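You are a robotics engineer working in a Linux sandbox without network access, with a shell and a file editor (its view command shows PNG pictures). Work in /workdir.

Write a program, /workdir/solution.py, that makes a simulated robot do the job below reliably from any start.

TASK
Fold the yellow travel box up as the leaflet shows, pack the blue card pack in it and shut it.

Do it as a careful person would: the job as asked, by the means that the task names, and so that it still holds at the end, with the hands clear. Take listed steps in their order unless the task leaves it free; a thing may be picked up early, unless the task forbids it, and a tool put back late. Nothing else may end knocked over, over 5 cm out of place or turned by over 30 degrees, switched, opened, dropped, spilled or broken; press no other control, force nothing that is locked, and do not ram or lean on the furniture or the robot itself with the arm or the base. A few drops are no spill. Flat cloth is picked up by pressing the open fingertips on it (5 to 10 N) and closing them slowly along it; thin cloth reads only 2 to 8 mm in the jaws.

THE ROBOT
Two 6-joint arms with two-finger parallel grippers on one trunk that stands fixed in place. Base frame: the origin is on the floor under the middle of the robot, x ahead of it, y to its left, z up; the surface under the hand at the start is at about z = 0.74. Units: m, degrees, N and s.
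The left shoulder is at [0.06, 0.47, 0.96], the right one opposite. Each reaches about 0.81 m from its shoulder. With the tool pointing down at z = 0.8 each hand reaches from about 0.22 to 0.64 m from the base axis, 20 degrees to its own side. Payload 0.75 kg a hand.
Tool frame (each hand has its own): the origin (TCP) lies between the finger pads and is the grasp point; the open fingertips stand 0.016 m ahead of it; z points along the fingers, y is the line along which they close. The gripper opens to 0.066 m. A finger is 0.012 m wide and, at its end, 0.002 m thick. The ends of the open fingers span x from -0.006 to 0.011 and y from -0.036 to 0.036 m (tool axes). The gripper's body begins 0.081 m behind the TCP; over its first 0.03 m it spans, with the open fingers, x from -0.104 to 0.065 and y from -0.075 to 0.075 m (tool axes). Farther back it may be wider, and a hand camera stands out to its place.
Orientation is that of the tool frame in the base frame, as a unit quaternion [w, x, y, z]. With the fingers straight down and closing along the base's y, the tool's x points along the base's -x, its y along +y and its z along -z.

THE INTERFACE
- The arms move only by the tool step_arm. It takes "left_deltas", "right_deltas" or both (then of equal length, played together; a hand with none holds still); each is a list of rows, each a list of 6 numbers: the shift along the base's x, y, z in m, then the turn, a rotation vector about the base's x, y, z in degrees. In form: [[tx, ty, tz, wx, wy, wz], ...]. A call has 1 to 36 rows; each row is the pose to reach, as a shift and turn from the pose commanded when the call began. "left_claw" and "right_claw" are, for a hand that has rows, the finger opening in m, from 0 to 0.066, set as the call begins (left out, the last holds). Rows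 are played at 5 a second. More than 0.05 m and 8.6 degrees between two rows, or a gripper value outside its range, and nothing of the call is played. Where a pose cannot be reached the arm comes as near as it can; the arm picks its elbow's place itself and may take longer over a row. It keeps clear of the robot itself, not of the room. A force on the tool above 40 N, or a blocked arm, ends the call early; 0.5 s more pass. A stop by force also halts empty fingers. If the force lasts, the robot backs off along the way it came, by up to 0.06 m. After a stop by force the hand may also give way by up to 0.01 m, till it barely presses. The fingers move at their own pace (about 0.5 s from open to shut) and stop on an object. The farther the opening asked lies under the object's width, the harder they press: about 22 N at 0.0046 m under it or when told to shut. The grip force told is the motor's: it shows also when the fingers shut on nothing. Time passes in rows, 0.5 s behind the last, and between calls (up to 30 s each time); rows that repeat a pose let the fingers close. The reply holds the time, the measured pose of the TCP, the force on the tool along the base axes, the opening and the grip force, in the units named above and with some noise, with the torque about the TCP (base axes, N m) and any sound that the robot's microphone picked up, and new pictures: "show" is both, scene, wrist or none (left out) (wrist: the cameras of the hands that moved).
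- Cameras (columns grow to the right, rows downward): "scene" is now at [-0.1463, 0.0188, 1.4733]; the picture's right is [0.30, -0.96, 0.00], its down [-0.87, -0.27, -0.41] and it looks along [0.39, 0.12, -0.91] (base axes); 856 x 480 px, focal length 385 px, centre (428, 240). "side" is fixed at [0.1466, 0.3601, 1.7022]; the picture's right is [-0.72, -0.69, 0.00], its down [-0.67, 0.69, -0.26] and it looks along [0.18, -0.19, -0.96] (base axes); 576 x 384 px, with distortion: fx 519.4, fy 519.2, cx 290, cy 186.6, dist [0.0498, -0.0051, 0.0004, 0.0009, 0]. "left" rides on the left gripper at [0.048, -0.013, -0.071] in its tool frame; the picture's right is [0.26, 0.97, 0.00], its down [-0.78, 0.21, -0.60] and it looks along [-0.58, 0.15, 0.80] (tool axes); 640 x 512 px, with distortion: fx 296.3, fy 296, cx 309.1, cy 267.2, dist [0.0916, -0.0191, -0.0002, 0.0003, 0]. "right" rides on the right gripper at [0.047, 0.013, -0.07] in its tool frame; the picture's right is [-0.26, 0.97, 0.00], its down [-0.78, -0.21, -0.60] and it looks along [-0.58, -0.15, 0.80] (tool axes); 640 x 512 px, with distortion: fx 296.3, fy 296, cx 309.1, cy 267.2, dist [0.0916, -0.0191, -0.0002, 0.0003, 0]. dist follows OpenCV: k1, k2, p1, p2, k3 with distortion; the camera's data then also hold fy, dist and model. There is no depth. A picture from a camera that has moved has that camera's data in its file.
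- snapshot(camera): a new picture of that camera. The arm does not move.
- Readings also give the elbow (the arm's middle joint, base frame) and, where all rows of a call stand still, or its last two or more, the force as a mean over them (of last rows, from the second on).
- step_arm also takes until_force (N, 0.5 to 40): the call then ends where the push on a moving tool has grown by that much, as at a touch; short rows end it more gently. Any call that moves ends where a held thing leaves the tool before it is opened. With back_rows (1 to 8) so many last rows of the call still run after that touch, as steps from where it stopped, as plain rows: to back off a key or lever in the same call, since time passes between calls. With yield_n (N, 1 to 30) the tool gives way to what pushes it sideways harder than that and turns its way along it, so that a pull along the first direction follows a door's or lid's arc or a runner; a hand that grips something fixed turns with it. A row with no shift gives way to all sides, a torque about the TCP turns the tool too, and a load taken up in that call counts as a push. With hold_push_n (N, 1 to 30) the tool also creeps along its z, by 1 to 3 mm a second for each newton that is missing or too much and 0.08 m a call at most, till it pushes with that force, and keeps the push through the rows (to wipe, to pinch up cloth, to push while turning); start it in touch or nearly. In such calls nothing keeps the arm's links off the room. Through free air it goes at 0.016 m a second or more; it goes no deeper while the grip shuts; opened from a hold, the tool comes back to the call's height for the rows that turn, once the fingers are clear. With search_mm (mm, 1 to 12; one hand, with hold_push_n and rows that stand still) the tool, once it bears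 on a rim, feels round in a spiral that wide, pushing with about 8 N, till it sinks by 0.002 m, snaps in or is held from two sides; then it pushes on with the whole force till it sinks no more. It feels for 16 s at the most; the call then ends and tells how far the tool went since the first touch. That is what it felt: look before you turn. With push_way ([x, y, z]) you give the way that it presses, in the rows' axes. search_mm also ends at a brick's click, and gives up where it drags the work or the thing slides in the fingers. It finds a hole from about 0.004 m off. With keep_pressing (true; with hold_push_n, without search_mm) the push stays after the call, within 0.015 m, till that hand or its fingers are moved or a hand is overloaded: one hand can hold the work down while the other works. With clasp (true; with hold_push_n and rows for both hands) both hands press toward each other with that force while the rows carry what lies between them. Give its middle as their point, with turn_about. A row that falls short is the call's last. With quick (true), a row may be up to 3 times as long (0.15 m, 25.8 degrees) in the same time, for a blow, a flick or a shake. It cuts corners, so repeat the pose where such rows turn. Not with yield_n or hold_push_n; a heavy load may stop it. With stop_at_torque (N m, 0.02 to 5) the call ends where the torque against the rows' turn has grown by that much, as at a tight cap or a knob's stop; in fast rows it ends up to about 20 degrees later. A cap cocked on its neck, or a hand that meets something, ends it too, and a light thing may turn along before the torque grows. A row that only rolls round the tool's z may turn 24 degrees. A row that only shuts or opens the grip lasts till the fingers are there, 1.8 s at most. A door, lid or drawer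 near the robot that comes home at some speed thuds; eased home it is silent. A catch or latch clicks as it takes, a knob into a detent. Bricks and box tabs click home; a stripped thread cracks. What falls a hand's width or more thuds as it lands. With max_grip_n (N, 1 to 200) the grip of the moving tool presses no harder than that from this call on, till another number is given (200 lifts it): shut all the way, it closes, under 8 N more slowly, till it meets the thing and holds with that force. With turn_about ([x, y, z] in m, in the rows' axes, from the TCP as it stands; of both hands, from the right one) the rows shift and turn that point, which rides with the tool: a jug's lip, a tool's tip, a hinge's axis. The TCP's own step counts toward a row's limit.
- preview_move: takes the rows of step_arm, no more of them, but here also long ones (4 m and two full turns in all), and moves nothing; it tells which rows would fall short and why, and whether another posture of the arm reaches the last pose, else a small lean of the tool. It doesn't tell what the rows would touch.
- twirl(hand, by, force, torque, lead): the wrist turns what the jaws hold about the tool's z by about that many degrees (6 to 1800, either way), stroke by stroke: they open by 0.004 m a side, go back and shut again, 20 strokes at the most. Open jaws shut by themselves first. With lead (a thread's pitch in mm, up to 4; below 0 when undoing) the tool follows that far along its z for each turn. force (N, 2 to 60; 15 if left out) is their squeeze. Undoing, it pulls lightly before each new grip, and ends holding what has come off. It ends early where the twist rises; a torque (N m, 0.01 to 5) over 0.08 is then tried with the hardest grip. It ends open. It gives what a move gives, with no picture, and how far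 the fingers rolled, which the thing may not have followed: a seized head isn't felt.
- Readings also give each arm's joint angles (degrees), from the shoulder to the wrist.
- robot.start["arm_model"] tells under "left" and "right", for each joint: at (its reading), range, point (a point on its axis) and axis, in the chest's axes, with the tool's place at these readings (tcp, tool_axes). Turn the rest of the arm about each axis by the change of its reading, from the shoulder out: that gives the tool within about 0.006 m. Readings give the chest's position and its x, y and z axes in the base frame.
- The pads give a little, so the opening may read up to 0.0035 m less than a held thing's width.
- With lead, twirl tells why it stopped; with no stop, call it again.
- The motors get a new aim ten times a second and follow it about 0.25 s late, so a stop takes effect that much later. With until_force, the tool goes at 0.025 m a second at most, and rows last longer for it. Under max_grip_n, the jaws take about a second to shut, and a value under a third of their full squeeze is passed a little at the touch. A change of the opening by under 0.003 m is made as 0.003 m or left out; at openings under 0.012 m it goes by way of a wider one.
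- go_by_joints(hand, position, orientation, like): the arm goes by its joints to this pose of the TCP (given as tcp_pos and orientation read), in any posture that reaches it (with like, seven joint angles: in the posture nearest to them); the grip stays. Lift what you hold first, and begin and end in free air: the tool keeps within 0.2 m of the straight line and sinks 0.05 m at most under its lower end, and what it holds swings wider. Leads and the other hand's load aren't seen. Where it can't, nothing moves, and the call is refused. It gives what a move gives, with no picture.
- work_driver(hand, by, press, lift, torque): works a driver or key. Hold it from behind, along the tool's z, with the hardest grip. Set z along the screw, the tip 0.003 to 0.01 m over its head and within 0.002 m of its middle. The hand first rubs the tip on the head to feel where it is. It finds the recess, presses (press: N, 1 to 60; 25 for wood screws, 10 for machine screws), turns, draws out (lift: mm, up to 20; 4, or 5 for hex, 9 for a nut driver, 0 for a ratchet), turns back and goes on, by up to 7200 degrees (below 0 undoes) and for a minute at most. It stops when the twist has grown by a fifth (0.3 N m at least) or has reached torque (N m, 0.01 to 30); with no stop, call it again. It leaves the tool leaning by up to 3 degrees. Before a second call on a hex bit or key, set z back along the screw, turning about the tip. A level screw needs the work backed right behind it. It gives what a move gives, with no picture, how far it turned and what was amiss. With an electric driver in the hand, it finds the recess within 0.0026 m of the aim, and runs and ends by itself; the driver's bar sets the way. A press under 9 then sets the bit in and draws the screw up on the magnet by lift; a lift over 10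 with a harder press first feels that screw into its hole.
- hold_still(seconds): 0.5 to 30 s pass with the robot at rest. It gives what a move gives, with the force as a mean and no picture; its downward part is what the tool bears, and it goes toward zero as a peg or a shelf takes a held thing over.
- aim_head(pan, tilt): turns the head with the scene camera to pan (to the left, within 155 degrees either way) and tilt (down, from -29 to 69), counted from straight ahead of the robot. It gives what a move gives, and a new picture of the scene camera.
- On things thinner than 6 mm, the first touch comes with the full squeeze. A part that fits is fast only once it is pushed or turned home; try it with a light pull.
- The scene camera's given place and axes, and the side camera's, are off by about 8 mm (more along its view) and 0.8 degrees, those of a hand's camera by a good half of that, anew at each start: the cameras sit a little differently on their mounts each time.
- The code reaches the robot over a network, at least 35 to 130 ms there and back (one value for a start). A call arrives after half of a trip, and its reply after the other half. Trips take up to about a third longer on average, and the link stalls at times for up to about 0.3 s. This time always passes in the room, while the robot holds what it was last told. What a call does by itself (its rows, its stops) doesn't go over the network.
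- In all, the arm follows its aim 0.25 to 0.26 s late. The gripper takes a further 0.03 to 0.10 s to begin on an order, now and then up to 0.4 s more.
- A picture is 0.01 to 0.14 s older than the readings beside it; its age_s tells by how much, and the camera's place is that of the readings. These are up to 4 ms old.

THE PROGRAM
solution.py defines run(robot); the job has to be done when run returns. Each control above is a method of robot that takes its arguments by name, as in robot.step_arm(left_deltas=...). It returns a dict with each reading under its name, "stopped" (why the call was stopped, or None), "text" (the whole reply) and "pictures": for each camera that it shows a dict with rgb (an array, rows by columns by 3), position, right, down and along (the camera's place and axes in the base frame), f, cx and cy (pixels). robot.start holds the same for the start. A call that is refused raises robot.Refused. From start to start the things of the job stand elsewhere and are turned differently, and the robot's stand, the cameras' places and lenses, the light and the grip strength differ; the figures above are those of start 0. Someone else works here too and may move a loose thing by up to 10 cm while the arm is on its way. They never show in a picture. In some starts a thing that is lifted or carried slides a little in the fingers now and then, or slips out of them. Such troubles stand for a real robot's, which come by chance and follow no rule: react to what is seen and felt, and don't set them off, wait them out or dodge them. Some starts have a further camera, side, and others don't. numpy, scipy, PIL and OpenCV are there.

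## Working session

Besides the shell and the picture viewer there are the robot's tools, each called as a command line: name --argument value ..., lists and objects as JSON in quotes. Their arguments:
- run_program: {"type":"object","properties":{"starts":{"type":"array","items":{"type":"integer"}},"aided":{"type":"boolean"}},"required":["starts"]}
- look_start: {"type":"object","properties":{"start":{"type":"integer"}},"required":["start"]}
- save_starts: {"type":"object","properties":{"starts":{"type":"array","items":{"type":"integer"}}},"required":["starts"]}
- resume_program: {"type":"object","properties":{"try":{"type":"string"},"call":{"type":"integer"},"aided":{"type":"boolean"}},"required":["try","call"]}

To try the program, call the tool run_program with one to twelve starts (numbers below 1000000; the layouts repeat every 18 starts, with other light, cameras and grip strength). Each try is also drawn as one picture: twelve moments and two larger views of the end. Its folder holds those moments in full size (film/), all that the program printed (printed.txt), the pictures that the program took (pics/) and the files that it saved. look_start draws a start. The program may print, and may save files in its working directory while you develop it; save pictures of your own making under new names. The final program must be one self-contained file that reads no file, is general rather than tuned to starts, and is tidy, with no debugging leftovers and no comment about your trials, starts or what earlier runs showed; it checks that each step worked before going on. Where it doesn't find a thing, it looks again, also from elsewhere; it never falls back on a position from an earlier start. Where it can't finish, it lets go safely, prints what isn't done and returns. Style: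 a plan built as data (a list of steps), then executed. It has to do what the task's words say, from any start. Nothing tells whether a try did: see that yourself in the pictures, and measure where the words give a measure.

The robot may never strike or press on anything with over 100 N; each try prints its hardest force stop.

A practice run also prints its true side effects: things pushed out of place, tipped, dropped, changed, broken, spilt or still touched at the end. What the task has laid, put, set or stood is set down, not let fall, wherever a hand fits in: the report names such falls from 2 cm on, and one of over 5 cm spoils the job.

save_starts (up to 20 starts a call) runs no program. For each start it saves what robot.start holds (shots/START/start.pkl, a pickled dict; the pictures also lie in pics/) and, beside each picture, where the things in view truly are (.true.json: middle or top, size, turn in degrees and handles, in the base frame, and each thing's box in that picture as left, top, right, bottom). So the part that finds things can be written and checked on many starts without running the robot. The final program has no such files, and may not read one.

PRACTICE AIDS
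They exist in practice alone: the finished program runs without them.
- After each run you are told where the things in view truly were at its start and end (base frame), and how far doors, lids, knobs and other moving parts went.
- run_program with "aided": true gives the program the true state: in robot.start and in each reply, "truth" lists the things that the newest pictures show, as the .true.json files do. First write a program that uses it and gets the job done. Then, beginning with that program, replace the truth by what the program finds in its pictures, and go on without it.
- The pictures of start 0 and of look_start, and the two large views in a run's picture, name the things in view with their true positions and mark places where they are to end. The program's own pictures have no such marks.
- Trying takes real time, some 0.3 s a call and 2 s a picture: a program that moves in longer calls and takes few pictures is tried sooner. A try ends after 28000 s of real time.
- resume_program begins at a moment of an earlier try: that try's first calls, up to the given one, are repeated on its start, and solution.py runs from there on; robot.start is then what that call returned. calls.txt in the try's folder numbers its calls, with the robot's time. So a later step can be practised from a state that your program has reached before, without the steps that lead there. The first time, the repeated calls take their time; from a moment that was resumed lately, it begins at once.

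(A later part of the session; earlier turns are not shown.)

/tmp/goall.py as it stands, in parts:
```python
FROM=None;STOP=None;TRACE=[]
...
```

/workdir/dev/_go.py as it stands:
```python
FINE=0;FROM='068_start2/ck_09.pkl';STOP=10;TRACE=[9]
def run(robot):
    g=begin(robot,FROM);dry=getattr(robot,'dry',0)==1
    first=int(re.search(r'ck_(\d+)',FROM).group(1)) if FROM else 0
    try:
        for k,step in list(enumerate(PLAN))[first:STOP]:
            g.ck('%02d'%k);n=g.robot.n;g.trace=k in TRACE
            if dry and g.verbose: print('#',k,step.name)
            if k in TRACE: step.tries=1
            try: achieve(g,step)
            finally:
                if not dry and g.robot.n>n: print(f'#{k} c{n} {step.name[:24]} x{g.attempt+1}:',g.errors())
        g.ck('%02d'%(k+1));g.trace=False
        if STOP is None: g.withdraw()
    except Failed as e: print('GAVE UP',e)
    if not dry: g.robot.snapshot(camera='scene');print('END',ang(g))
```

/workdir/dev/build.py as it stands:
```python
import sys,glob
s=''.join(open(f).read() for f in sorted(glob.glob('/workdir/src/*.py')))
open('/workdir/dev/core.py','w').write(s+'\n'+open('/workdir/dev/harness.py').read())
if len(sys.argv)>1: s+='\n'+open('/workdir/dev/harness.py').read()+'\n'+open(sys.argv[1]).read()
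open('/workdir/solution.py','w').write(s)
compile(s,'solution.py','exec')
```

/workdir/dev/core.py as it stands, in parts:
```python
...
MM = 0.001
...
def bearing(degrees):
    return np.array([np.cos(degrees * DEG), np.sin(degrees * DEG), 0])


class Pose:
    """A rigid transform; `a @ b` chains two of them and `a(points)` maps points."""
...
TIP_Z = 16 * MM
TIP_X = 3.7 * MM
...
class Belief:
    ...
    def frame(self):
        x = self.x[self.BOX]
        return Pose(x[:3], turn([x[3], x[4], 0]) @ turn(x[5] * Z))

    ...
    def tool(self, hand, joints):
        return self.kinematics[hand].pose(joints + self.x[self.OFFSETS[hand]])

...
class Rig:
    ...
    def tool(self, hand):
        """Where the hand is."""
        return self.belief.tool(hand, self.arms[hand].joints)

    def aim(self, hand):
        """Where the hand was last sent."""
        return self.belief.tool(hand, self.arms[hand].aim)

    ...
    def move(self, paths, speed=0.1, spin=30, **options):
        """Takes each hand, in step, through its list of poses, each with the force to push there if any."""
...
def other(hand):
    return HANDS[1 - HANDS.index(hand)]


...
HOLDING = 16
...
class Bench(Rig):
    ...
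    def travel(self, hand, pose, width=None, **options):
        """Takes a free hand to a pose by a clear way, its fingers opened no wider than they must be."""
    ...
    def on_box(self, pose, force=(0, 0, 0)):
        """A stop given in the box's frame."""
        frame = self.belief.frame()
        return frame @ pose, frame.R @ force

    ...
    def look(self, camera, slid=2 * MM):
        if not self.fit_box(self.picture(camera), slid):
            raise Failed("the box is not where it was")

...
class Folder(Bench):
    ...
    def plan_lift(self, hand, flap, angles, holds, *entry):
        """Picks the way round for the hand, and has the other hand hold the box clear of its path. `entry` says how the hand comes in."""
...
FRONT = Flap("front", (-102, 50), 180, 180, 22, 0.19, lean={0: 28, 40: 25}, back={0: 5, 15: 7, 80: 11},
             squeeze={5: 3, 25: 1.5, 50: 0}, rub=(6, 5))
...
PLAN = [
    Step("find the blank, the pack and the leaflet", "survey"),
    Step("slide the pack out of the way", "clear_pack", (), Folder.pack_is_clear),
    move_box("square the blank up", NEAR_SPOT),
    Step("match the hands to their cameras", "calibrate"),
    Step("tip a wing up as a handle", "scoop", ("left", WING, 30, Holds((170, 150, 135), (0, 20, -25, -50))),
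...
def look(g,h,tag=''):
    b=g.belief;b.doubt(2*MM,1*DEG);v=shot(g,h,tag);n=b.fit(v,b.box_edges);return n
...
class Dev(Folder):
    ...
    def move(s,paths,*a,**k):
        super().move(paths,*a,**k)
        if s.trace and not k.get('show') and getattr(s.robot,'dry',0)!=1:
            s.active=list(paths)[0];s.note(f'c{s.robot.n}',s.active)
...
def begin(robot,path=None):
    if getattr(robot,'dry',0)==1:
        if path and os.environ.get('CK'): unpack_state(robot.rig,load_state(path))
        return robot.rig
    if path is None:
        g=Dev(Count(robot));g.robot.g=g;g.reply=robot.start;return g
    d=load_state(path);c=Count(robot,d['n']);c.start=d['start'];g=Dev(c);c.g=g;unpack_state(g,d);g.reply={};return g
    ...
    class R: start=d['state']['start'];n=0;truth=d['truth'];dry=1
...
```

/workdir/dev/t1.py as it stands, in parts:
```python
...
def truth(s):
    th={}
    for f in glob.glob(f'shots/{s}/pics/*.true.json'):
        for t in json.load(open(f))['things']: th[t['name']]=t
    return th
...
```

resume_program --try "068_start2" --call 66 --aided true

```text
start 2: the program ran to its end; ended at 241 s after 29 calls; force stops 0; side effects: travel box is still touched; picture: runs/073_start2/film.png
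truly, at the start (base frame, m): yellow travel box middle [0.379, 0.239, 0.741], turned -58.0 degrees; blue card pack middle [0.422, -0.052, 0.752], turned -74.0 degrees; yellow travel box inside top [0.382, 0.241, 0.742], turned -58.0 degrees; yellow travel box left lid wing middle [0.462, 0.409, 0.741], turned to 0.0 degrees (shut 90.0, open 0.0); yellow travel box left back ear middle [0.385, 0.376, 0.741], turned to 0.0 degrees (shut 90.0, open 0.0); yellow travel box lid middle [0.513, 0.323, 0.741], turned to -0.0 degrees (shut 90.0, open 0.0); yellow travel box back wall middle [0.446, 0.281, 0.741], turned to -0.0 degrees (shut 90.0, open 0.0); yellow travel box right front ear middle [0.372, 0.102, 0.741], turned to -0.0 degrees (shut 90.0, open 0.0); yellow travel box left outer wall middle [0.318, 0.336, 0.741], turned to -0.0 degrees (shut 90.0, open 0.0); yellow travel box left wall top middle [0.304, 0.358, 0.741], turned to 0.0 degrees (shut 90.0, open 0.0); yellow travel box tuck flap middle [0.577, 0.362, 0.741], turned to -0.0 degrees (shut 90.0, open 0.0); yellow travel box left inner wall middle [0.291, 0.38, 0.741], turned to 0.0 degrees (shut 90.0, open 0.0); yellow travel box front wall middle [0.312, 0.197, 0.741], turned to 0.0 degrees (shut 90.0, open 0.0); yellow travel box right wall top middle [0.453, 0.12, 0.741], turned to 0.0 degrees (shut 90.0, open 0.0); yellow travel box right inner wall middle [0.466, 0.099, 0.741], turned to 0.0 degrees (shut 90.0, open 0.0); yellow travel box right outer wall middle [0.439, 0.142, 0.741], turned to 0.0 degrees (shut 90.0, open 0.0)
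truly, at the end (base frame, m): yellow travel box middle [0.401, 0.036, 0.741], turned -92.0 degrees; blue card pack middle [0.432, -0.287, 0.752], turned -75.0 degrees; yellow travel box inside top [0.405, 0.036, 0.742], turned -92.0 degrees; yellow travel box back wall middle [0.473, 0.033, 0.758], turned to 46.4 degrees (shut 90.0, open 0.0); yellow travel box right outer wall middle [0.396, -0.078, 0.741], turned to 0.6 degrees (shut 90.0, open 0.0); yellow travel box front wall middle [0.322, 0.04, 0.741], turned to 0.0 degrees (shut 90.0, open 0.0); yellow travel box left front ear middle [0.328, 0.152, 0.741], turned to 0.3 degrees (shut 90.0, open 0.0); yellow travel box right back ear middle [0.467, -0.079, 0.757], turned to 0.2 degrees (shut 90.0, open 0.0); yellow travel box right wall top middle [0.395, -0.104, 0.741], turned to -0.2 degrees (shut 90.0, open 0.0); yellow travel box right front ear middle [0.318, -0.073, 0.741], turned to 0.4 degrees (shut 90.0, open 0.0); yellow travel box left outer wall middle [0.406, 0.151, 0.741], turned to 0.3 degrees (shut 90.0, open 0.0); yellow travel box right inner wall middle [0.394, -0.129, 0.742], turned to 0.2 degrees (shut 90.0, open 0.0); yellow travel box lid middle [0.527, 0.031, 0.814], turned to -0.5 degrees (shut 90.0, open 0.0); yellow travel box left wall top middle [0.407, 0.177, 0.741], turned to -0.1 degrees (shut 90.0, open 0.0); yellow travel box right lid wing middle [0.525, -0.069, 0.816], turned to 0.2 degrees (shut 90.0, open 0.0); yellow travel box left back ear middle [0.477, 0.146, 0.757], turned to 0.1 degrees (shut 90.0, open 0.0)
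truly, parts that move: yellow travel box left lid wing turns from 90 (shut) to 0 (open) degrees: 0 at the start, 0 to 40.2 on the way, 18.9 at the end; yellow travel box left back ear turns from 90 (shut) to 0 (open) degrees: 0 at the start, 0 to 0.1 on the way, 0.1 at the end; yellow travel box lid turns from 90 (shut) to 0 (open) degrees: -0 at the start, -0.5 to 9.1 on the way, -0.5 at the end; yellow travel box back wall turns from 90 (shut) to 0 (open) degrees: -0 at the start, -0.1 to 96.5 on the way, 46.4 at the end; yellow travel box right front ear turns from 90 (shut) to 0 (open) degrees: -0 at the start, -0 to 0.4 on the way, 0.4 at the end; yellow travel box left outer wall turns from 90 (shut) to 0 (open) degrees: -0 at the start, -0.1 to 0.3 on the way, 0.3 at the end; yellow travel box left wall top turns from 90 (shut) to 0 (open) degrees: 0 at the start, -0.6 to 0 on the way, -0.1 at the end; yellow travel box tuck flap turns from 90 (shut) to 0 (open) degrees: -0 at the start, -0 to 0.1 on the way, 0.1 at the end
[0] c68 r: tip [  4. -22.   2.] f [-2. -6. 13.] w0  box 400 39 0 t0 back=47
[1] c70 r: tip [  4. -22.   1.] f [ 5.  7. 12.] w0  box 399 39 0 t0 
[2] c74 l: tip [-105.   72.    8.] f [-0.  1.  0.] w66 | hold [  4. -25.   2.] [ 4.  7. 13.] box 399 38 0 t0 
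[3] c76 l: tip [-103.   73.   -0.] f [-9.  5.  6.] w66 | hold [  4. -25.   1.] [ 4.  4. 13.] box 399 38 -1 t0 back=46
[4] c78 l: tip [-99.  74.   7.] f [-1. -0. -2.] w66 | hold [  4. -25.   2.] [ 4.  6. 13.] box 399 38 -1 t0 front=1
[5] c80 l: tip [-109.   72.    6.] f [ 2. -3. -2.] w66 | hold [  4. -25.   2.] [ 4.  6. 13.] box 399 38 -1 t0 
[6] c82 l: tip [-101.   73.   -0.] f [-7.  3.  2.] w66 | hold [  4. -26.   1.] [ 4.  3. 14.] box 400 37 -1 t0 front=0
[7] c84 l: tip [-92.  50.   2.] f [ 1. -1.  2.] w66 | hold [  5. -27.   1.] [ 3.  4. 14.] box 401 37 -2 t0 ro=1
[8] c87 l: tip [-84.  50.  23.] f [ 0.  0. -3.] w66 | hold [  4. -26.   1.] [ 4.  5. 14.] box 401 37 -2 t0 
[9] c89 l: tip [-65.  52.  36.] f [-0.  1. -2.] w66 | hold [  4. -26.   1.] [ 3.  4. 15.] box 401 37 -2 t0 
[10] c92 l: tip [-96.  50.   8.] f [ 1. -0.  1.] w66 | hold [  4. -26.   1.] [ 3.  4. 15.] box 401 36 -2 t0 
   c94 fit left 105 0.53 
   c94 front: exp 31 got -1 true 0 (calls 0 left lead 26)
#9 c66 raise the front wall x1: box 401 36 -2 back=46(53!)
GAVE UP the robot could not raise the front wall
END box [0.401, 0.036, 0.741] -2 t0 back=46 lid=-0 ro=1
```

```bash
cd /workdir; cat dev/x.sh; cat > dev/rub.py <<'E'
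def run(robot):
    g=begin(robot,FROM);hand='left';flap=FRONT;holds=PLAN[9].arguments[3]
    out = bearing(flap.out)
    along, start = np.cross(Z, out) * np.sign(flap.slide), -abs(flap.slide)
    flip = g.plan_lift(hand, flap, np.linspace(0, 60, 4), holds, (0, 4, (start * along + 10 * out + 24 * Z) * MM, 0),(0, 4, start * MM * along, 0))
    def stop(lean, way, away, height, push=0, down=0, drag=0):
        pose = flap.stop(0, flip, lean, (way * along + away * out + (height - 1) * Z) * MM, 0)[0]
        return g.on_box(pose, drag * along - push * out - down * Z)
    def felt(lean):
        tip = [TIP_X, flip * flap.width / 2, TIP_Z]
        miss = g.belief.frame().R.T @ (g.tool(hand)(tip) - stop(lean, 0, 0, 0)[0](tip)) / MM
        return miss @ along, miss @ out, miss[2]
    def braced(push):
        return g.aim(other(hand)), g.on_box(Pose(), max(0, push - 5) * out - HOLDING * Z)[1]
    def st(L):
        g.robot.snapshot(camera='left');T=g.robot.truth;f=g.belief.frame().R.T@g.arms[hand].force
        return '%.1f(%.1f,%.1f f%.0f,%.0f)'%(T['front']['now'],*felt(L)[1:],f[0],f[2])
    g.travel(hand, stop(4, start, 10, 25)[0], flap.width, show="wrist");g.look(hand)
    for L,rise,push,speed,parts in TESTS:
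        g.move({hand: [stop(L, start, 6, 8)]})
        g.move({hand: [stop(L, start, 5, 0, 0, 4), stop(L, start, 0, 0, 6, 4), stop(L, start, 0, 0, max(6, push), 3)],other(hand): [braced(0), braced(0), braced(push)]}, speed=0.02)
        way, away, table = felt(L);o=[st(L)]
        P=[stop(L, way, away - height ** 2 / 80, table + height, push - height / 6) for height in np.linspace(0, rise, 4)]
        for part in ([[p] for p in P] if parts else [P]):
            g.move({hand:part}, speed=speed);o.append(st(L))
        g.move({hand: [stop(L, way, away + 1, table + rise - 1), stop(L, way, away + 7, table + rise)], other(hand): [braced(0)]}, speed=0.012)
        o.append(st(L));b=g.robot.truth['yellow travel box']
        print((L,rise,push,speed),*o,'yaw %.0f'%(b['yaw']+90))
        g.move({hand:[stop(L,way,away+7,14),stop(L,way,-8,14),stop(L,way,-8,2,0,5)]},speed=.05);g.move({hand:[stop(L,way,-8,14),stop(L,way,8,14)]},show='wrist');g.look(hand)
E
dev/x.sh dev/rub.py "FROM='068_start2/ck_09.pkl';TESTS=[(4,6,5,.01,1),(4,6,5,.01,0),(4,4,4,.01,0),(4,6,8,.01,1),(4,6,8,.01,0),(4,6,8,.03,0),(0,6,6,.01,0),(-4,6,6,.01,0),(9,6,6,.01,0),(4,9,9,.02,0)]"
```

```text
#!/bin/bash
# x.sh devfile 'python header'
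cd /workdir; { echo "$2"; cat $1; } > dev/_go.py; python3 dev/build.py dev/_go.py
```

resume_program --try "068_start2" --call 66 --aided true

```text
start 2: the program ran to its end; ended at 313 s after 107 calls; force stops 0; side effects: travel box is still touched; picture: runs/074_start2/film.png
truly, at the start (base frame, m): yellow travel box middle [0.379, 0.239, 0.741], turned -58.0 degrees; blue card pack middle [0.422, -0.052, 0.752], turned -74.0 degrees; yellow travel box inside top [0.382, 0.241, 0.742], turned -58.0 degrees; yellow travel box left lid wing middle [0.462, 0.409, 0.741], turned to 0.0 degrees (shut 90.0, open 0.0); yellow travel box left back ear middle [0.385, 0.376, 0.741], turned to 0.0 degrees (shut 90.0, open 0.0); yellow travel box lid middle [0.513, 0.323, 0.741], turned to -0.0 degrees (shut 90.0, open 0.0); yellow travel box back wall middle [0.446, 0.281, 0.741], turned to -0.0 degrees (shut 90.0, open 0.0); yellow travel box right front ear middle [0.372, 0.102, 0.741], turned to -0.0 degrees (shut 90.0, open 0.0); yellow travel box left outer wall middle [0.318, 0.336, 0.741], turned to -0.0 degrees (shut 90.0, open 0.0); yellow travel box left wall top middle [0.304, 0.358, 0.741], turned to 0.0 degrees (shut 90.0, open 0.0); yellow travel box tuck flap middle [0.577, 0.362, 0.741], turned to -0.0 degrees (shut 90.0, open 0.0); yellow travel box left inner wall middle [0.291, 0.38, 0.741], turned to 0.0 degrees (shut 90.0, open 0.0); yellow travel box front wall middle [0.312, 0.197, 0.741], turned to 0.0 degrees (shut 90.0, open 0.0); yellow travel box right wall top middle [0.453, 0.12, 0.741], turned to 0.0 degrees (shut 90.0, open 0.0); yellow travel box right inner wall middle [0.466, 0.099, 0.741], turned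 to 0.0 degrees (shut 90.0, open 0.0); yellow travel box right outer wall middle [0.439, 0.142, 0.741], turned to 0.0 degrees (shut 90.0, open 0.0)
truly, at the end (base frame, m): yellow travel box middle [0.418, 0.032, 0.741], turned -106.0 degrees; blue card pack middle [0.432, -0.287, 0.752], turned -75.0 degrees; yellow travel box inside top [0.421, 0.031, 0.742], turned -106.0 degrees; yellow travel box left front ear middle [0.374, 0.162, 0.741], turned to 0.4 degrees (shut 90.0, open 0.0); yellow travel box front wall middle [0.342, 0.054, 0.741], turned to 0.0 degrees (shut 90.0, open 0.0); yellow travel box back wall middle [0.487, 0.012, 0.758], turned to 45.8 degrees (shut 90.0, open 0.0); yellow travel box right outer wall middle [0.386, -0.078, 0.741], turned to 0.9 degrees (shut 90.0, open 0.0); yellow travel box left outer wall middle [0.449, 0.142, 0.741], turned to 0.3 degrees (shut 90.0, open 0.0); yellow travel box right back ear middle [0.455, -0.096, 0.757], turned to 0.2 degrees (shut 90.0, open 0.0); yellow travel box right wall top middle [0.379, -0.103, 0.742], turned to -0.2 degrees (shut 90.0, open 0.0); yellow travel box right front ear middle [0.312, -0.054, 0.742], turned to 1.4 degrees (shut 90.0, open 0.0); yellow travel box left wall top middle [0.457, 0.167, 0.741], turned to -0.1 degrees (shut 90.0, open 0.0); yellow travel box right inner wall middle [0.372, -0.127, 0.742], turned to 0.1 degrees (shut 90.0, open 0.0); yellow travel box left inner wall middle [0.464, 0.191, 0.741], turned to 0.1 degrees (shut 90.0, open 0.0); yellow travel box lid middle [0.54, -0.003, 0.814], turned to -0.5 degrees (shut 90.0, open 0.0); yellow travel box right lid wing middle [0.514, -0.099, 0.816], turned to 0.2 degrees (shut 90.0, open 0.0)
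truly, parts that move: yellow travel box left lid wing turns from 90 (shut) to 0 (open) degrees: 0 at the start, 0 to 18.9 on the way, 18.9 at the end; yellow travel box left back ear turns from 90 (shut) to 0 (open) degrees: 0 at the start, 0 to 0.1 on the way, 0.1 at the end; yellow travel box lid turns from 90 (shut) to 0 (open) degrees: -0 at the start, -0.5 to -0 on the way, -0.5 at the end; yellow travel box back wall turns from 90 (shut) to 0 (open) degrees: -0 at the start, -0 to 46.7 on the way, 45.8 at the end; yellow travel box right front ear turns from 90 (shut) to 0 (open) degrees: -0 at the start, -0 to 1.4 on the way, 1.4 at the end; yellow travel box left outer wall turns from 90 (shut) to 0 (open) degrees: -0 at the start, -0 to 0.4 on the way, 0.3 at the end; yellow travel box left wall top turns from 90 (shut) to 0 (open) degrees: 0 at the start, -0.1 to 0 on the way, -0.1 at the end; yellow travel box tuck flap turns from 90 (shut) to 0 (open) degrees: -0 at the start, -0 to -0 on the way, -0 at the end
(4, 6, 5, 0.01) 0.4(0.7,0.4 f-9,6) 0.4(0.5,0.3 f-3,-1) 0.5(0.4,0.3 f-3,-3) 3.2(0.4,2.6 f-2,-3) 5.7(0.1,4.7 f-2,-4) 0.5(7.6,7.1 f3,-2) yaw -1
(4, 6, 5, 0.01) 0.1(-3.7,0.4 f-7,3) 5.2(-4.4,5.0 f-4,-3) 0.7(2.5,7.2 f3,-2) yaw -1
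(4, 4, 4, 0.01) 0.0(-1.7,0.6 f-9,3) 3.6(-1.9,3.7 f-4,-3) 1.0(4.5,5.1 f3,-2) yaw -2
(4, 6, 8, 0.01) 0.0(-5.6,0.9 f-9,2) 0.0(-29.0,6.6 f-2,0) 0.0(-28.8,7.0 f2,-2) 0.0(-27.6,10.6 f1,-3) 0.0(-25.6,10.9 f-1,-3) 0.0(0.4,8.7 f4,-2) yaw -4
(4, 6, 8, 0.01) 0.2(-7.0,0.9 f-9,1) 0.0(-28.5,11.9 f0,-2) 0.0(-0.7,8.2 f3,-1) yaw -7
(4, 6, 8, 0.03) 0.0(-6.4,1.0 f-9,1) 0.0(-25.8,10.5 f1,-1) 0.0(-0.2,6.4 f3,-2) yaw -9
(0, 6, 6, 0.01) 0.1(-4.5,1.7 f-10,5) 0.1(-18.6,9.9 f0,-2) 0.1(1.6,7.7 f4,-2) yaw -11
(-4, 6, 6, 0.01) 0.1(-3.4,6.2 f-12,13) 0.1(-20.1,17.0 f3,-2) 0.1(2.8,13.0 f4,-2) yaw -12
(9, 6, 6, 0.01) 0.1(-3.9,0.9 f-10,4) 1.2(-13.6,9.7 f-0,-2) 1.2(3.6,5.7 f4,-2) yaw -13
(4, 9, 9, 0.02) 0.0(-6.2,0.6 f-8,0) 0.0(-26.1,14.3 f-0,-2) 0.0(0.8,8.7 f4,-3) yaw -16
```

```bash
cd /workdir; awk '/^class Belief/{p=1} p' src/30_vision.py
```

```text
class Belief:
    """What is known of the box and of the robot's own errors, kept as an extended Kalman filter."""
    OFFSETS = {"left": slice(0, 6), "right": slice(6, 12)}
    MOUNT = {"left": slice(12, 18), "right": slice(18, 24), "scene": slice(24, 30)}
    BOX = slice(30, 36)
    ANGLES = slice(36, 36 + len(CREASES))
    SLOP = slice(ANGLES.stop, ANGLES.stop + 6)

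    def __init__(self, kinematics):
        self.kinematics = kinematics
        self.x = np.zeros(self.SLOP.stop)
        self.x[self.BOX][:3] = 0.35, 0, TABLE_Z + CARD / 2
        spread = np.zeros_like(self.x)
        for hand in HANDS:
            spread[self.OFFSETS[hand]] = np.array([1, 1, 1, 2.5, 2.5, 2.5]) * DEG
            spread[self.MOUNT[hand]] = [5 * MM] * 3 + [0.4 * DEG] * 3
        spread[self.MOUNT["scene"]] = [8 * MM, 8 * MM, 12 * MM] + [0.8 * DEG] * 3
        spread[self.BOX] = [0, 0, 1 * MM, 0, 0, 0]
        self.P = np.diag(spread ** 2 + 1e-12)

    def frame(self):
        x = self.x[self.BOX]
        return Pose(x[:3], turn([x[3], x[4], 0]) @ turn(x[5] * Z))

    def heading(self):
        return self.x[self.BOX][5] / DEG

    def angles(self):
        return dict(zip(CREASES, self.x[self.ANGLES]))

    def poses(self):
        return fold(self.frame(), self.angles())

    def angle(self, name):
        """A crease's angle and its uncertainty, in degrees."""
        k = self.ANGLES.start + CREASES.index(name)
        return self.x[k] / DEG, np.sqrt(self.P[k, k]) / DEG

    def forget(self, k, value, spread):
        self.x[k] = value
        self.P[k, :] = self.P[:, k] = 0
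        self.P[k, k] = spread ** 2 + 1e-12

    def expect(self, name, degrees, spread):
        self.forget(self.ANGLES.start + CREASES.index(name), degrees * DEG, spread * DEG)

    def expect_all(self, angles):
        for name, degrees in angles.items():
            self.expect(name, degrees, 5)

    def place(self, x, y, yaw, spread, turned):
        for k, value, doubt in ((0, x, spread), (1, y, spread), (5, yaw, turned)):
            self.forget(self.BOX.start + k, value, doubt)

    def doubt(self, spread, turned):
        """The box may have slid and turned by so much, and its bent creases may have crept."""
        for k, doubt in ((0, spread), (1, spread), (5, turned)):
            self.P[self.BOX.start + k, self.BOX.start + k] += doubt ** 2
        for k in range(self.ANGLES.start, self.ANGLES.stop):
            if abs(self.x[k]) > 3 * DEG and self.P[k, k] < (2 * DEG) ** 2:
                self.P[k, k] += (1.2 * DEG) ** 2

    def tool(self, hand, joints):
        return self.kinematics[hand].pose(joints + self.x[self.OFFSETS[hand]])

    def camera(self, view):
        """The camera's true pose, and the screw (spin, shift at the origin) by which each state moves it."""
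        screws, pose = np.zeros((len(self.x), 6)), view.stated
        if view.camera in HANDS:
            arm, joints = self.kinematics[view.camera], view.joints[view.camera]
            tool, axes, points = arm.forward(joints + self.x[self.OFFSETS[view.camera]])
            pose = tool @ arm.pose(joints).inverse() @ pose
            screws[self.OFFSETS[view.camera]] = np.hstack([axes, np.cross(points, axes)])
        for part in (self.MOUNT[view.camera], self.SLOP):
            pose = pose @ Pose(self.x[part][:3], turn(self.x[part][3:]))
            screws[part] = np.block([[np.zeros((3, 3)), pose.R.T], [pose.R.T, np.cross(pose.p, pose.R.T)]])
        return pose, screws

    def robot_hulls(self, view):
        hulls = []
        for hand in HANDS:
            joints = view.joints[hand] + self.x[self.OFFSETS[hand]]
            tool, _, points = self.kinematics[hand].forward(joints)
            parts = gripper_parts(view.widths[hand])
            if hand == view.camera:
                hulls += [hull(tool(part), 1 * MM) for part in parts[:4]]
                continue
            hulls += [hull(tool(part), 5 * MM) for part in parts]
            cube = block((-40, 40), (-40, 40), (-40, 40))
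            hulls += [hull(np.vstack([cube + points[a], cube + points[b]]), 0) for a, b in ((1, 2), (2, 4))]
        if view.camera == "scene":
            hulls.append(hull(block((-300, 175), (-620, 620), (815, 835)), 3 * MM))
        return hulls

    def in_sight(self, view, pixels):
        """Which pixels lie in the picture and not on the robot."""
        if view.robot is None:
            camera = self.camera(view)[0]
            cells = np.moveaxis(np.mgrid[0:view.rgb.shape[0]:4, 0:view.rgb.shape[1]:4][::-1], 0, -1) + 1.5
            view.robot = blocked(self.robot_hulls(view), camera.p, view.rays(camera, cells)).astype(np.float32)
        return view.inside(pixels) & (sample(view.robot, (pixels - 1.5) / 4) < 0.3)

    def rims(self, view, camera, poses, panels=NAMES):
        """The rim points of some panels that ought to show as edges: their panels, places, pixels,
        outward normals in the picture, pixels moved per metre, and whether no card lies behind them."""
        keep = np.flatnonzero(np.isin(BLANK.panel, [NAMES.index(name) for name in panels]))
        own, hinged = BLANK.panel[keep], BLANK.hinged[keep]
        axes, origins = np.array([poses[name].R for name in NAMES]), np.array([poses[name].p for name in NAMES])
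        points = np.einsum("nij,nj->ni", axes[own], BLANK.point[keep]) + origins[own]
        outward, up = np.einsum("nij,nj->ni", axes[own], BLANK.normal[keep]), axes[own, :, 2]
        sight = unit(camera.p - points)
        points = points - up * (np.sign((sight * up).sum(1) * (sight * outward).sum(1)) * CARD / 2 * ~hinged)[:, None]
        pixels, normals, pull = view.across(camera, points, np.cross(up, outward))
        flip = np.sign((pull * outward).sum(1))[:, None]
        normals, pull = normals * flip, pull * flip
        beside = pixels[:, None] + normals[:, None] * np.array([-4, -2.5, 2.5, 4])[:, None]
        clear = self.in_sight(view, beside[:, [0, 3]]).all(1) & (camera.inverse()(points)[:, 2] > 0.03)
        label, reach = np.full((len(own), 4), -1), np.zeros((len(own), 4))
        label[clear], reach[clear] = BLANK.cast(poses, camera.p, view.rays(camera, beside[clear]))
        clear &= (label[:, :2] == own[:, None]).all(1) & (label[:, 2] == label[:, 3]) & (label[:, 2] != own)
        bare = label[:, 2] < 0
        creased = hinged & (np.abs((axes[label[:, 2], :, 2] * up).sum(1)) < 0.85)
        clear &= bare | creased | (~hinged & (reach[:, 2] > np.linalg.norm(points - camera.p, axis=1) + 6 * MM))
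        return own[clear], points[clear], pixels[clear], normals[clear], pull[clear], bare[clear]

    def box_edges(self, view, P, scale):
        """How far the box's edges show from where they are expected, and how that hangs on the state."""
        (camera, screws), poses = self.camera(view), self.poses()
        own, points, pixels, normals, pull, bare = self.rims(view, camera, poses)
        J = -np.hstack([np.cross(points, pull), pull]) @ screws.T
        J[:, self.BOX] = np.hstack([pull, np.cross(points - poses["floor"].p, pull)])
        for k, name in enumerate(CREASES):
            moved = np.isin(own, [NAMES.index(each) for each in moved_by(name)])
            axis, pivot = poses[name].R @ PANELS[name].axis, poses[name](PANELS[name].pivot)
            J[:, self.ANGLES.start + k] = moved * (np.cross(axis, points - pivot) * pull).sum(1)
        miss, found = card_edges(view, pixels, normals, leeway(J, P, scale), bare)
        noise = np.hypot(np.where(bare, 1.0, 2.0), 0.35 * MM * np.linalg.norm(pull, axis=1))
        return J, miss, noise, found, pixels + normals * miss[:, None]

    def support(self, view, crease, degrees):
        """How well a picture bears out each of some angles of a crease: by the yellow that its panels cover, and by their edges."""
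        camera, poses, panels = self.camera(view)[0], self.poses(), moved_by(crease)
        middle = poses[crease](PANELS[crease].middle()) - camera.p
        step = max(1.5, 3.5 * MM * view.focal[0] / np.linalg.norm(middle))
        pixels = np.mgrid[0:view.rgb.shape[1]:step, 0:view.rgb.shape[0]:step].reshape(2, -1).T
        rays = view.rays(camera, pixels)
        evidence = np.clip((sample(view.yellow, pixels) - 0.33) / 0.08, -1, 1) * np.clip((sample(view.bright, pixels) - 20) / 25, 0, 1)
        telling = (np.linalg.norm(np.cross(rays, middle), axis=1) < 0.24) & self.in_sight(view, pixels)
        telling[telling] = BLANK.cast(poses, camera.p, rays[telling], [name for name in NAMES if name not in panels])[0] < 0
        evidence, rays, scores = evidence[telling], rays[telling], []
        for angle in degrees:
            poses = fold(self.frame(), self.angles() | {crease: angle * DEG})
            _, _, pixels, normals, _, bare = self.rims(view, camera, poses, panels)
            scores.append(0.15 * evidence[BLANK.cast(poses, camera.p, rays, panels)[0] >= 0].sum()
                          + (edge_strength(view, pixels, normals, bare) - np.where(bare, 0.55, 0.6)).sum())
        return np.array(scores)

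    def finger_edges(self, view, P, scale):
        """The same for the outline of the camera's own open fingers."""
        camera, screws = self.camera(view)
        tool = self.tool(view.camera, view.joints[view.camera])
        width, lines = view.widths[view.camera], []
        for sign in (1, -1):
            ends = [[finger_corner(back, side, face, sign, width) for back in (1 * MM, 36 * MM)]
                    for side, face in ((-1, 0), (1, 1))]
            ends.append([finger_corner(0, side, 0, sign, width) for side in (-1, 1)])
            middle = finger_corner(20 * MM, 1, 0, sign, width)
            for (a, b), count in zip(ends, (18, 18, 8)):
                lines += [(a + share * (b - a), b - a, middle) for share in np.linspace(0.1, 0.9, count)]
        points, tangents, middles = np.moveaxis(np.array(lines), 1, 0)
        points = tool(points)
        pixels, normals, pull = view.across(camera, points, unit(tangents) @ tool.R.T)
        flip = np.sign(((pixels - view.project(camera, tool(middles))) * normals).sum(1))[:, None]
        normals, pull = normals * flip, pull * flip
        J = np.zeros((len(points), len(self.x)))
        mount = self.MOUNT[view.camera]
        J[:, mount] = -np.hstack([np.cross(points, pull), pull]) @ screws[mount].T
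        reach = leeway(J, P, scale)
        bright = sample(view.bright, lines_across(pixels, normals, reach))
        miss, rise = find_steps(-bright, reach, bright[:, :-6] < 90)
        return J, miss, np.full(len(miss), 0.7), rise > 22, pixels + normals * miss[:, None]

    def fit(self, view, edges):
        """Takes in one picture. Tells for each edge point in view whether it shows where it is now expected."""
        slop = [0.6 * MM] * 3 + [0.15 * DEG] * 3 if view.camera in HANDS else [0.1 * MM] * 3 + [0.01 * DEG] * 3
        for k, spread in zip(range(self.SLOP.start, self.SLOP.stop), slop):
            self.forget(k, 0, spread)
        start, prior = self.x.copy(), self.P
        P = prior
        for narrow in (1, 0.6, 0.35, 0.2, 0.1, 0.03, 0, 0):
            J, miss, noise, found, pixels = edges(view, narrow ** 2 * prior + P * (narrow < 1), 2.5)
            target = miss + J @ (self.x - start)
            width = noise + narrow * np.sqrt(np.maximum(((J @ prior) * J).sum(1), 0))
            left = miss
            for _ in range(6):
                weight = found / (1 + (left / width) ** 2) ** 2 / (8 * noise ** 2)
                P = np.linalg.solve(np.eye(len(start)) + prior @ J.T @ (J * weight[:, None]), prior)
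                step = P @ J.T @ (weight * target)
                left = target - J @ step
                width = np.maximum(noise, 0.8 * width)
            self.x = start + step
        self.P = (P + P.T) / 2
        agree = found & (np.abs(left) < 1.5 * noise)
        view.matched = pixels[agree]
        return agree


def table_map(view, pose, height, cell):
    """The picture's pixel for each cell of a level grid, and the grid."""
    xs, ys = np.meshgrid(np.arange(-0.1, 1.0, cell), np.arange(-0.7, 0.8, cell), indexing="ij")
    grid = np.stack([xs, ys, np.full_like(xs, height)], -1)
    pixels = view.project(pose, grid)
    return pixels, grid, view.inside(pixels) & (pose.inverse()(grid)[..., 2] > 0.05)


def find_box(belief, view, headings):
    """How well the box's shape, folded as it now is, fits where it fits best (up to 1); that place, and the heading."""
    cell, camera, middle = 4 * MM, belief.camera(view)[0], belief.frame().p
    pixels, grid, seen = table_map(view, camera, TABLE_Z, cell)
    bright = sample(view.bright, pixels)
    lit = seen & (bright > 0.45 * np.percentile(bright[seen], 90))
    evidence = (lit * np.clip((sample(view.yellow, pixels) - 0.33) / 0.08, -1, 1)).astype(np.float32)
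    rays = unit(middle + np.moveaxis(np.mgrid[-72:73, -72:73, 0:1][..., 0], 0, -1) * cell - camera.p)
    best = (-np.inf,)
    for yaw in np.asarray(headings) * DEG:
        shape = np.float32(BLANK.cast(fold(Pose(middle, turn(yaw * Z)), belief.angles()), camera.p, rays)[0] >= 0)
        rim = cv2.dilate(shape, np.ones((9, 9))) - shape
        score = cv2.filter2D(evidence, -1, shape - rim, borderType=cv2.BORDER_CONSTANT) / (shape + rim).sum()
        at = np.unravel_index(score.argmax(), score.shape)
        best = max(best, (score[at], *grid[at][:2], yaw))
    return best
```

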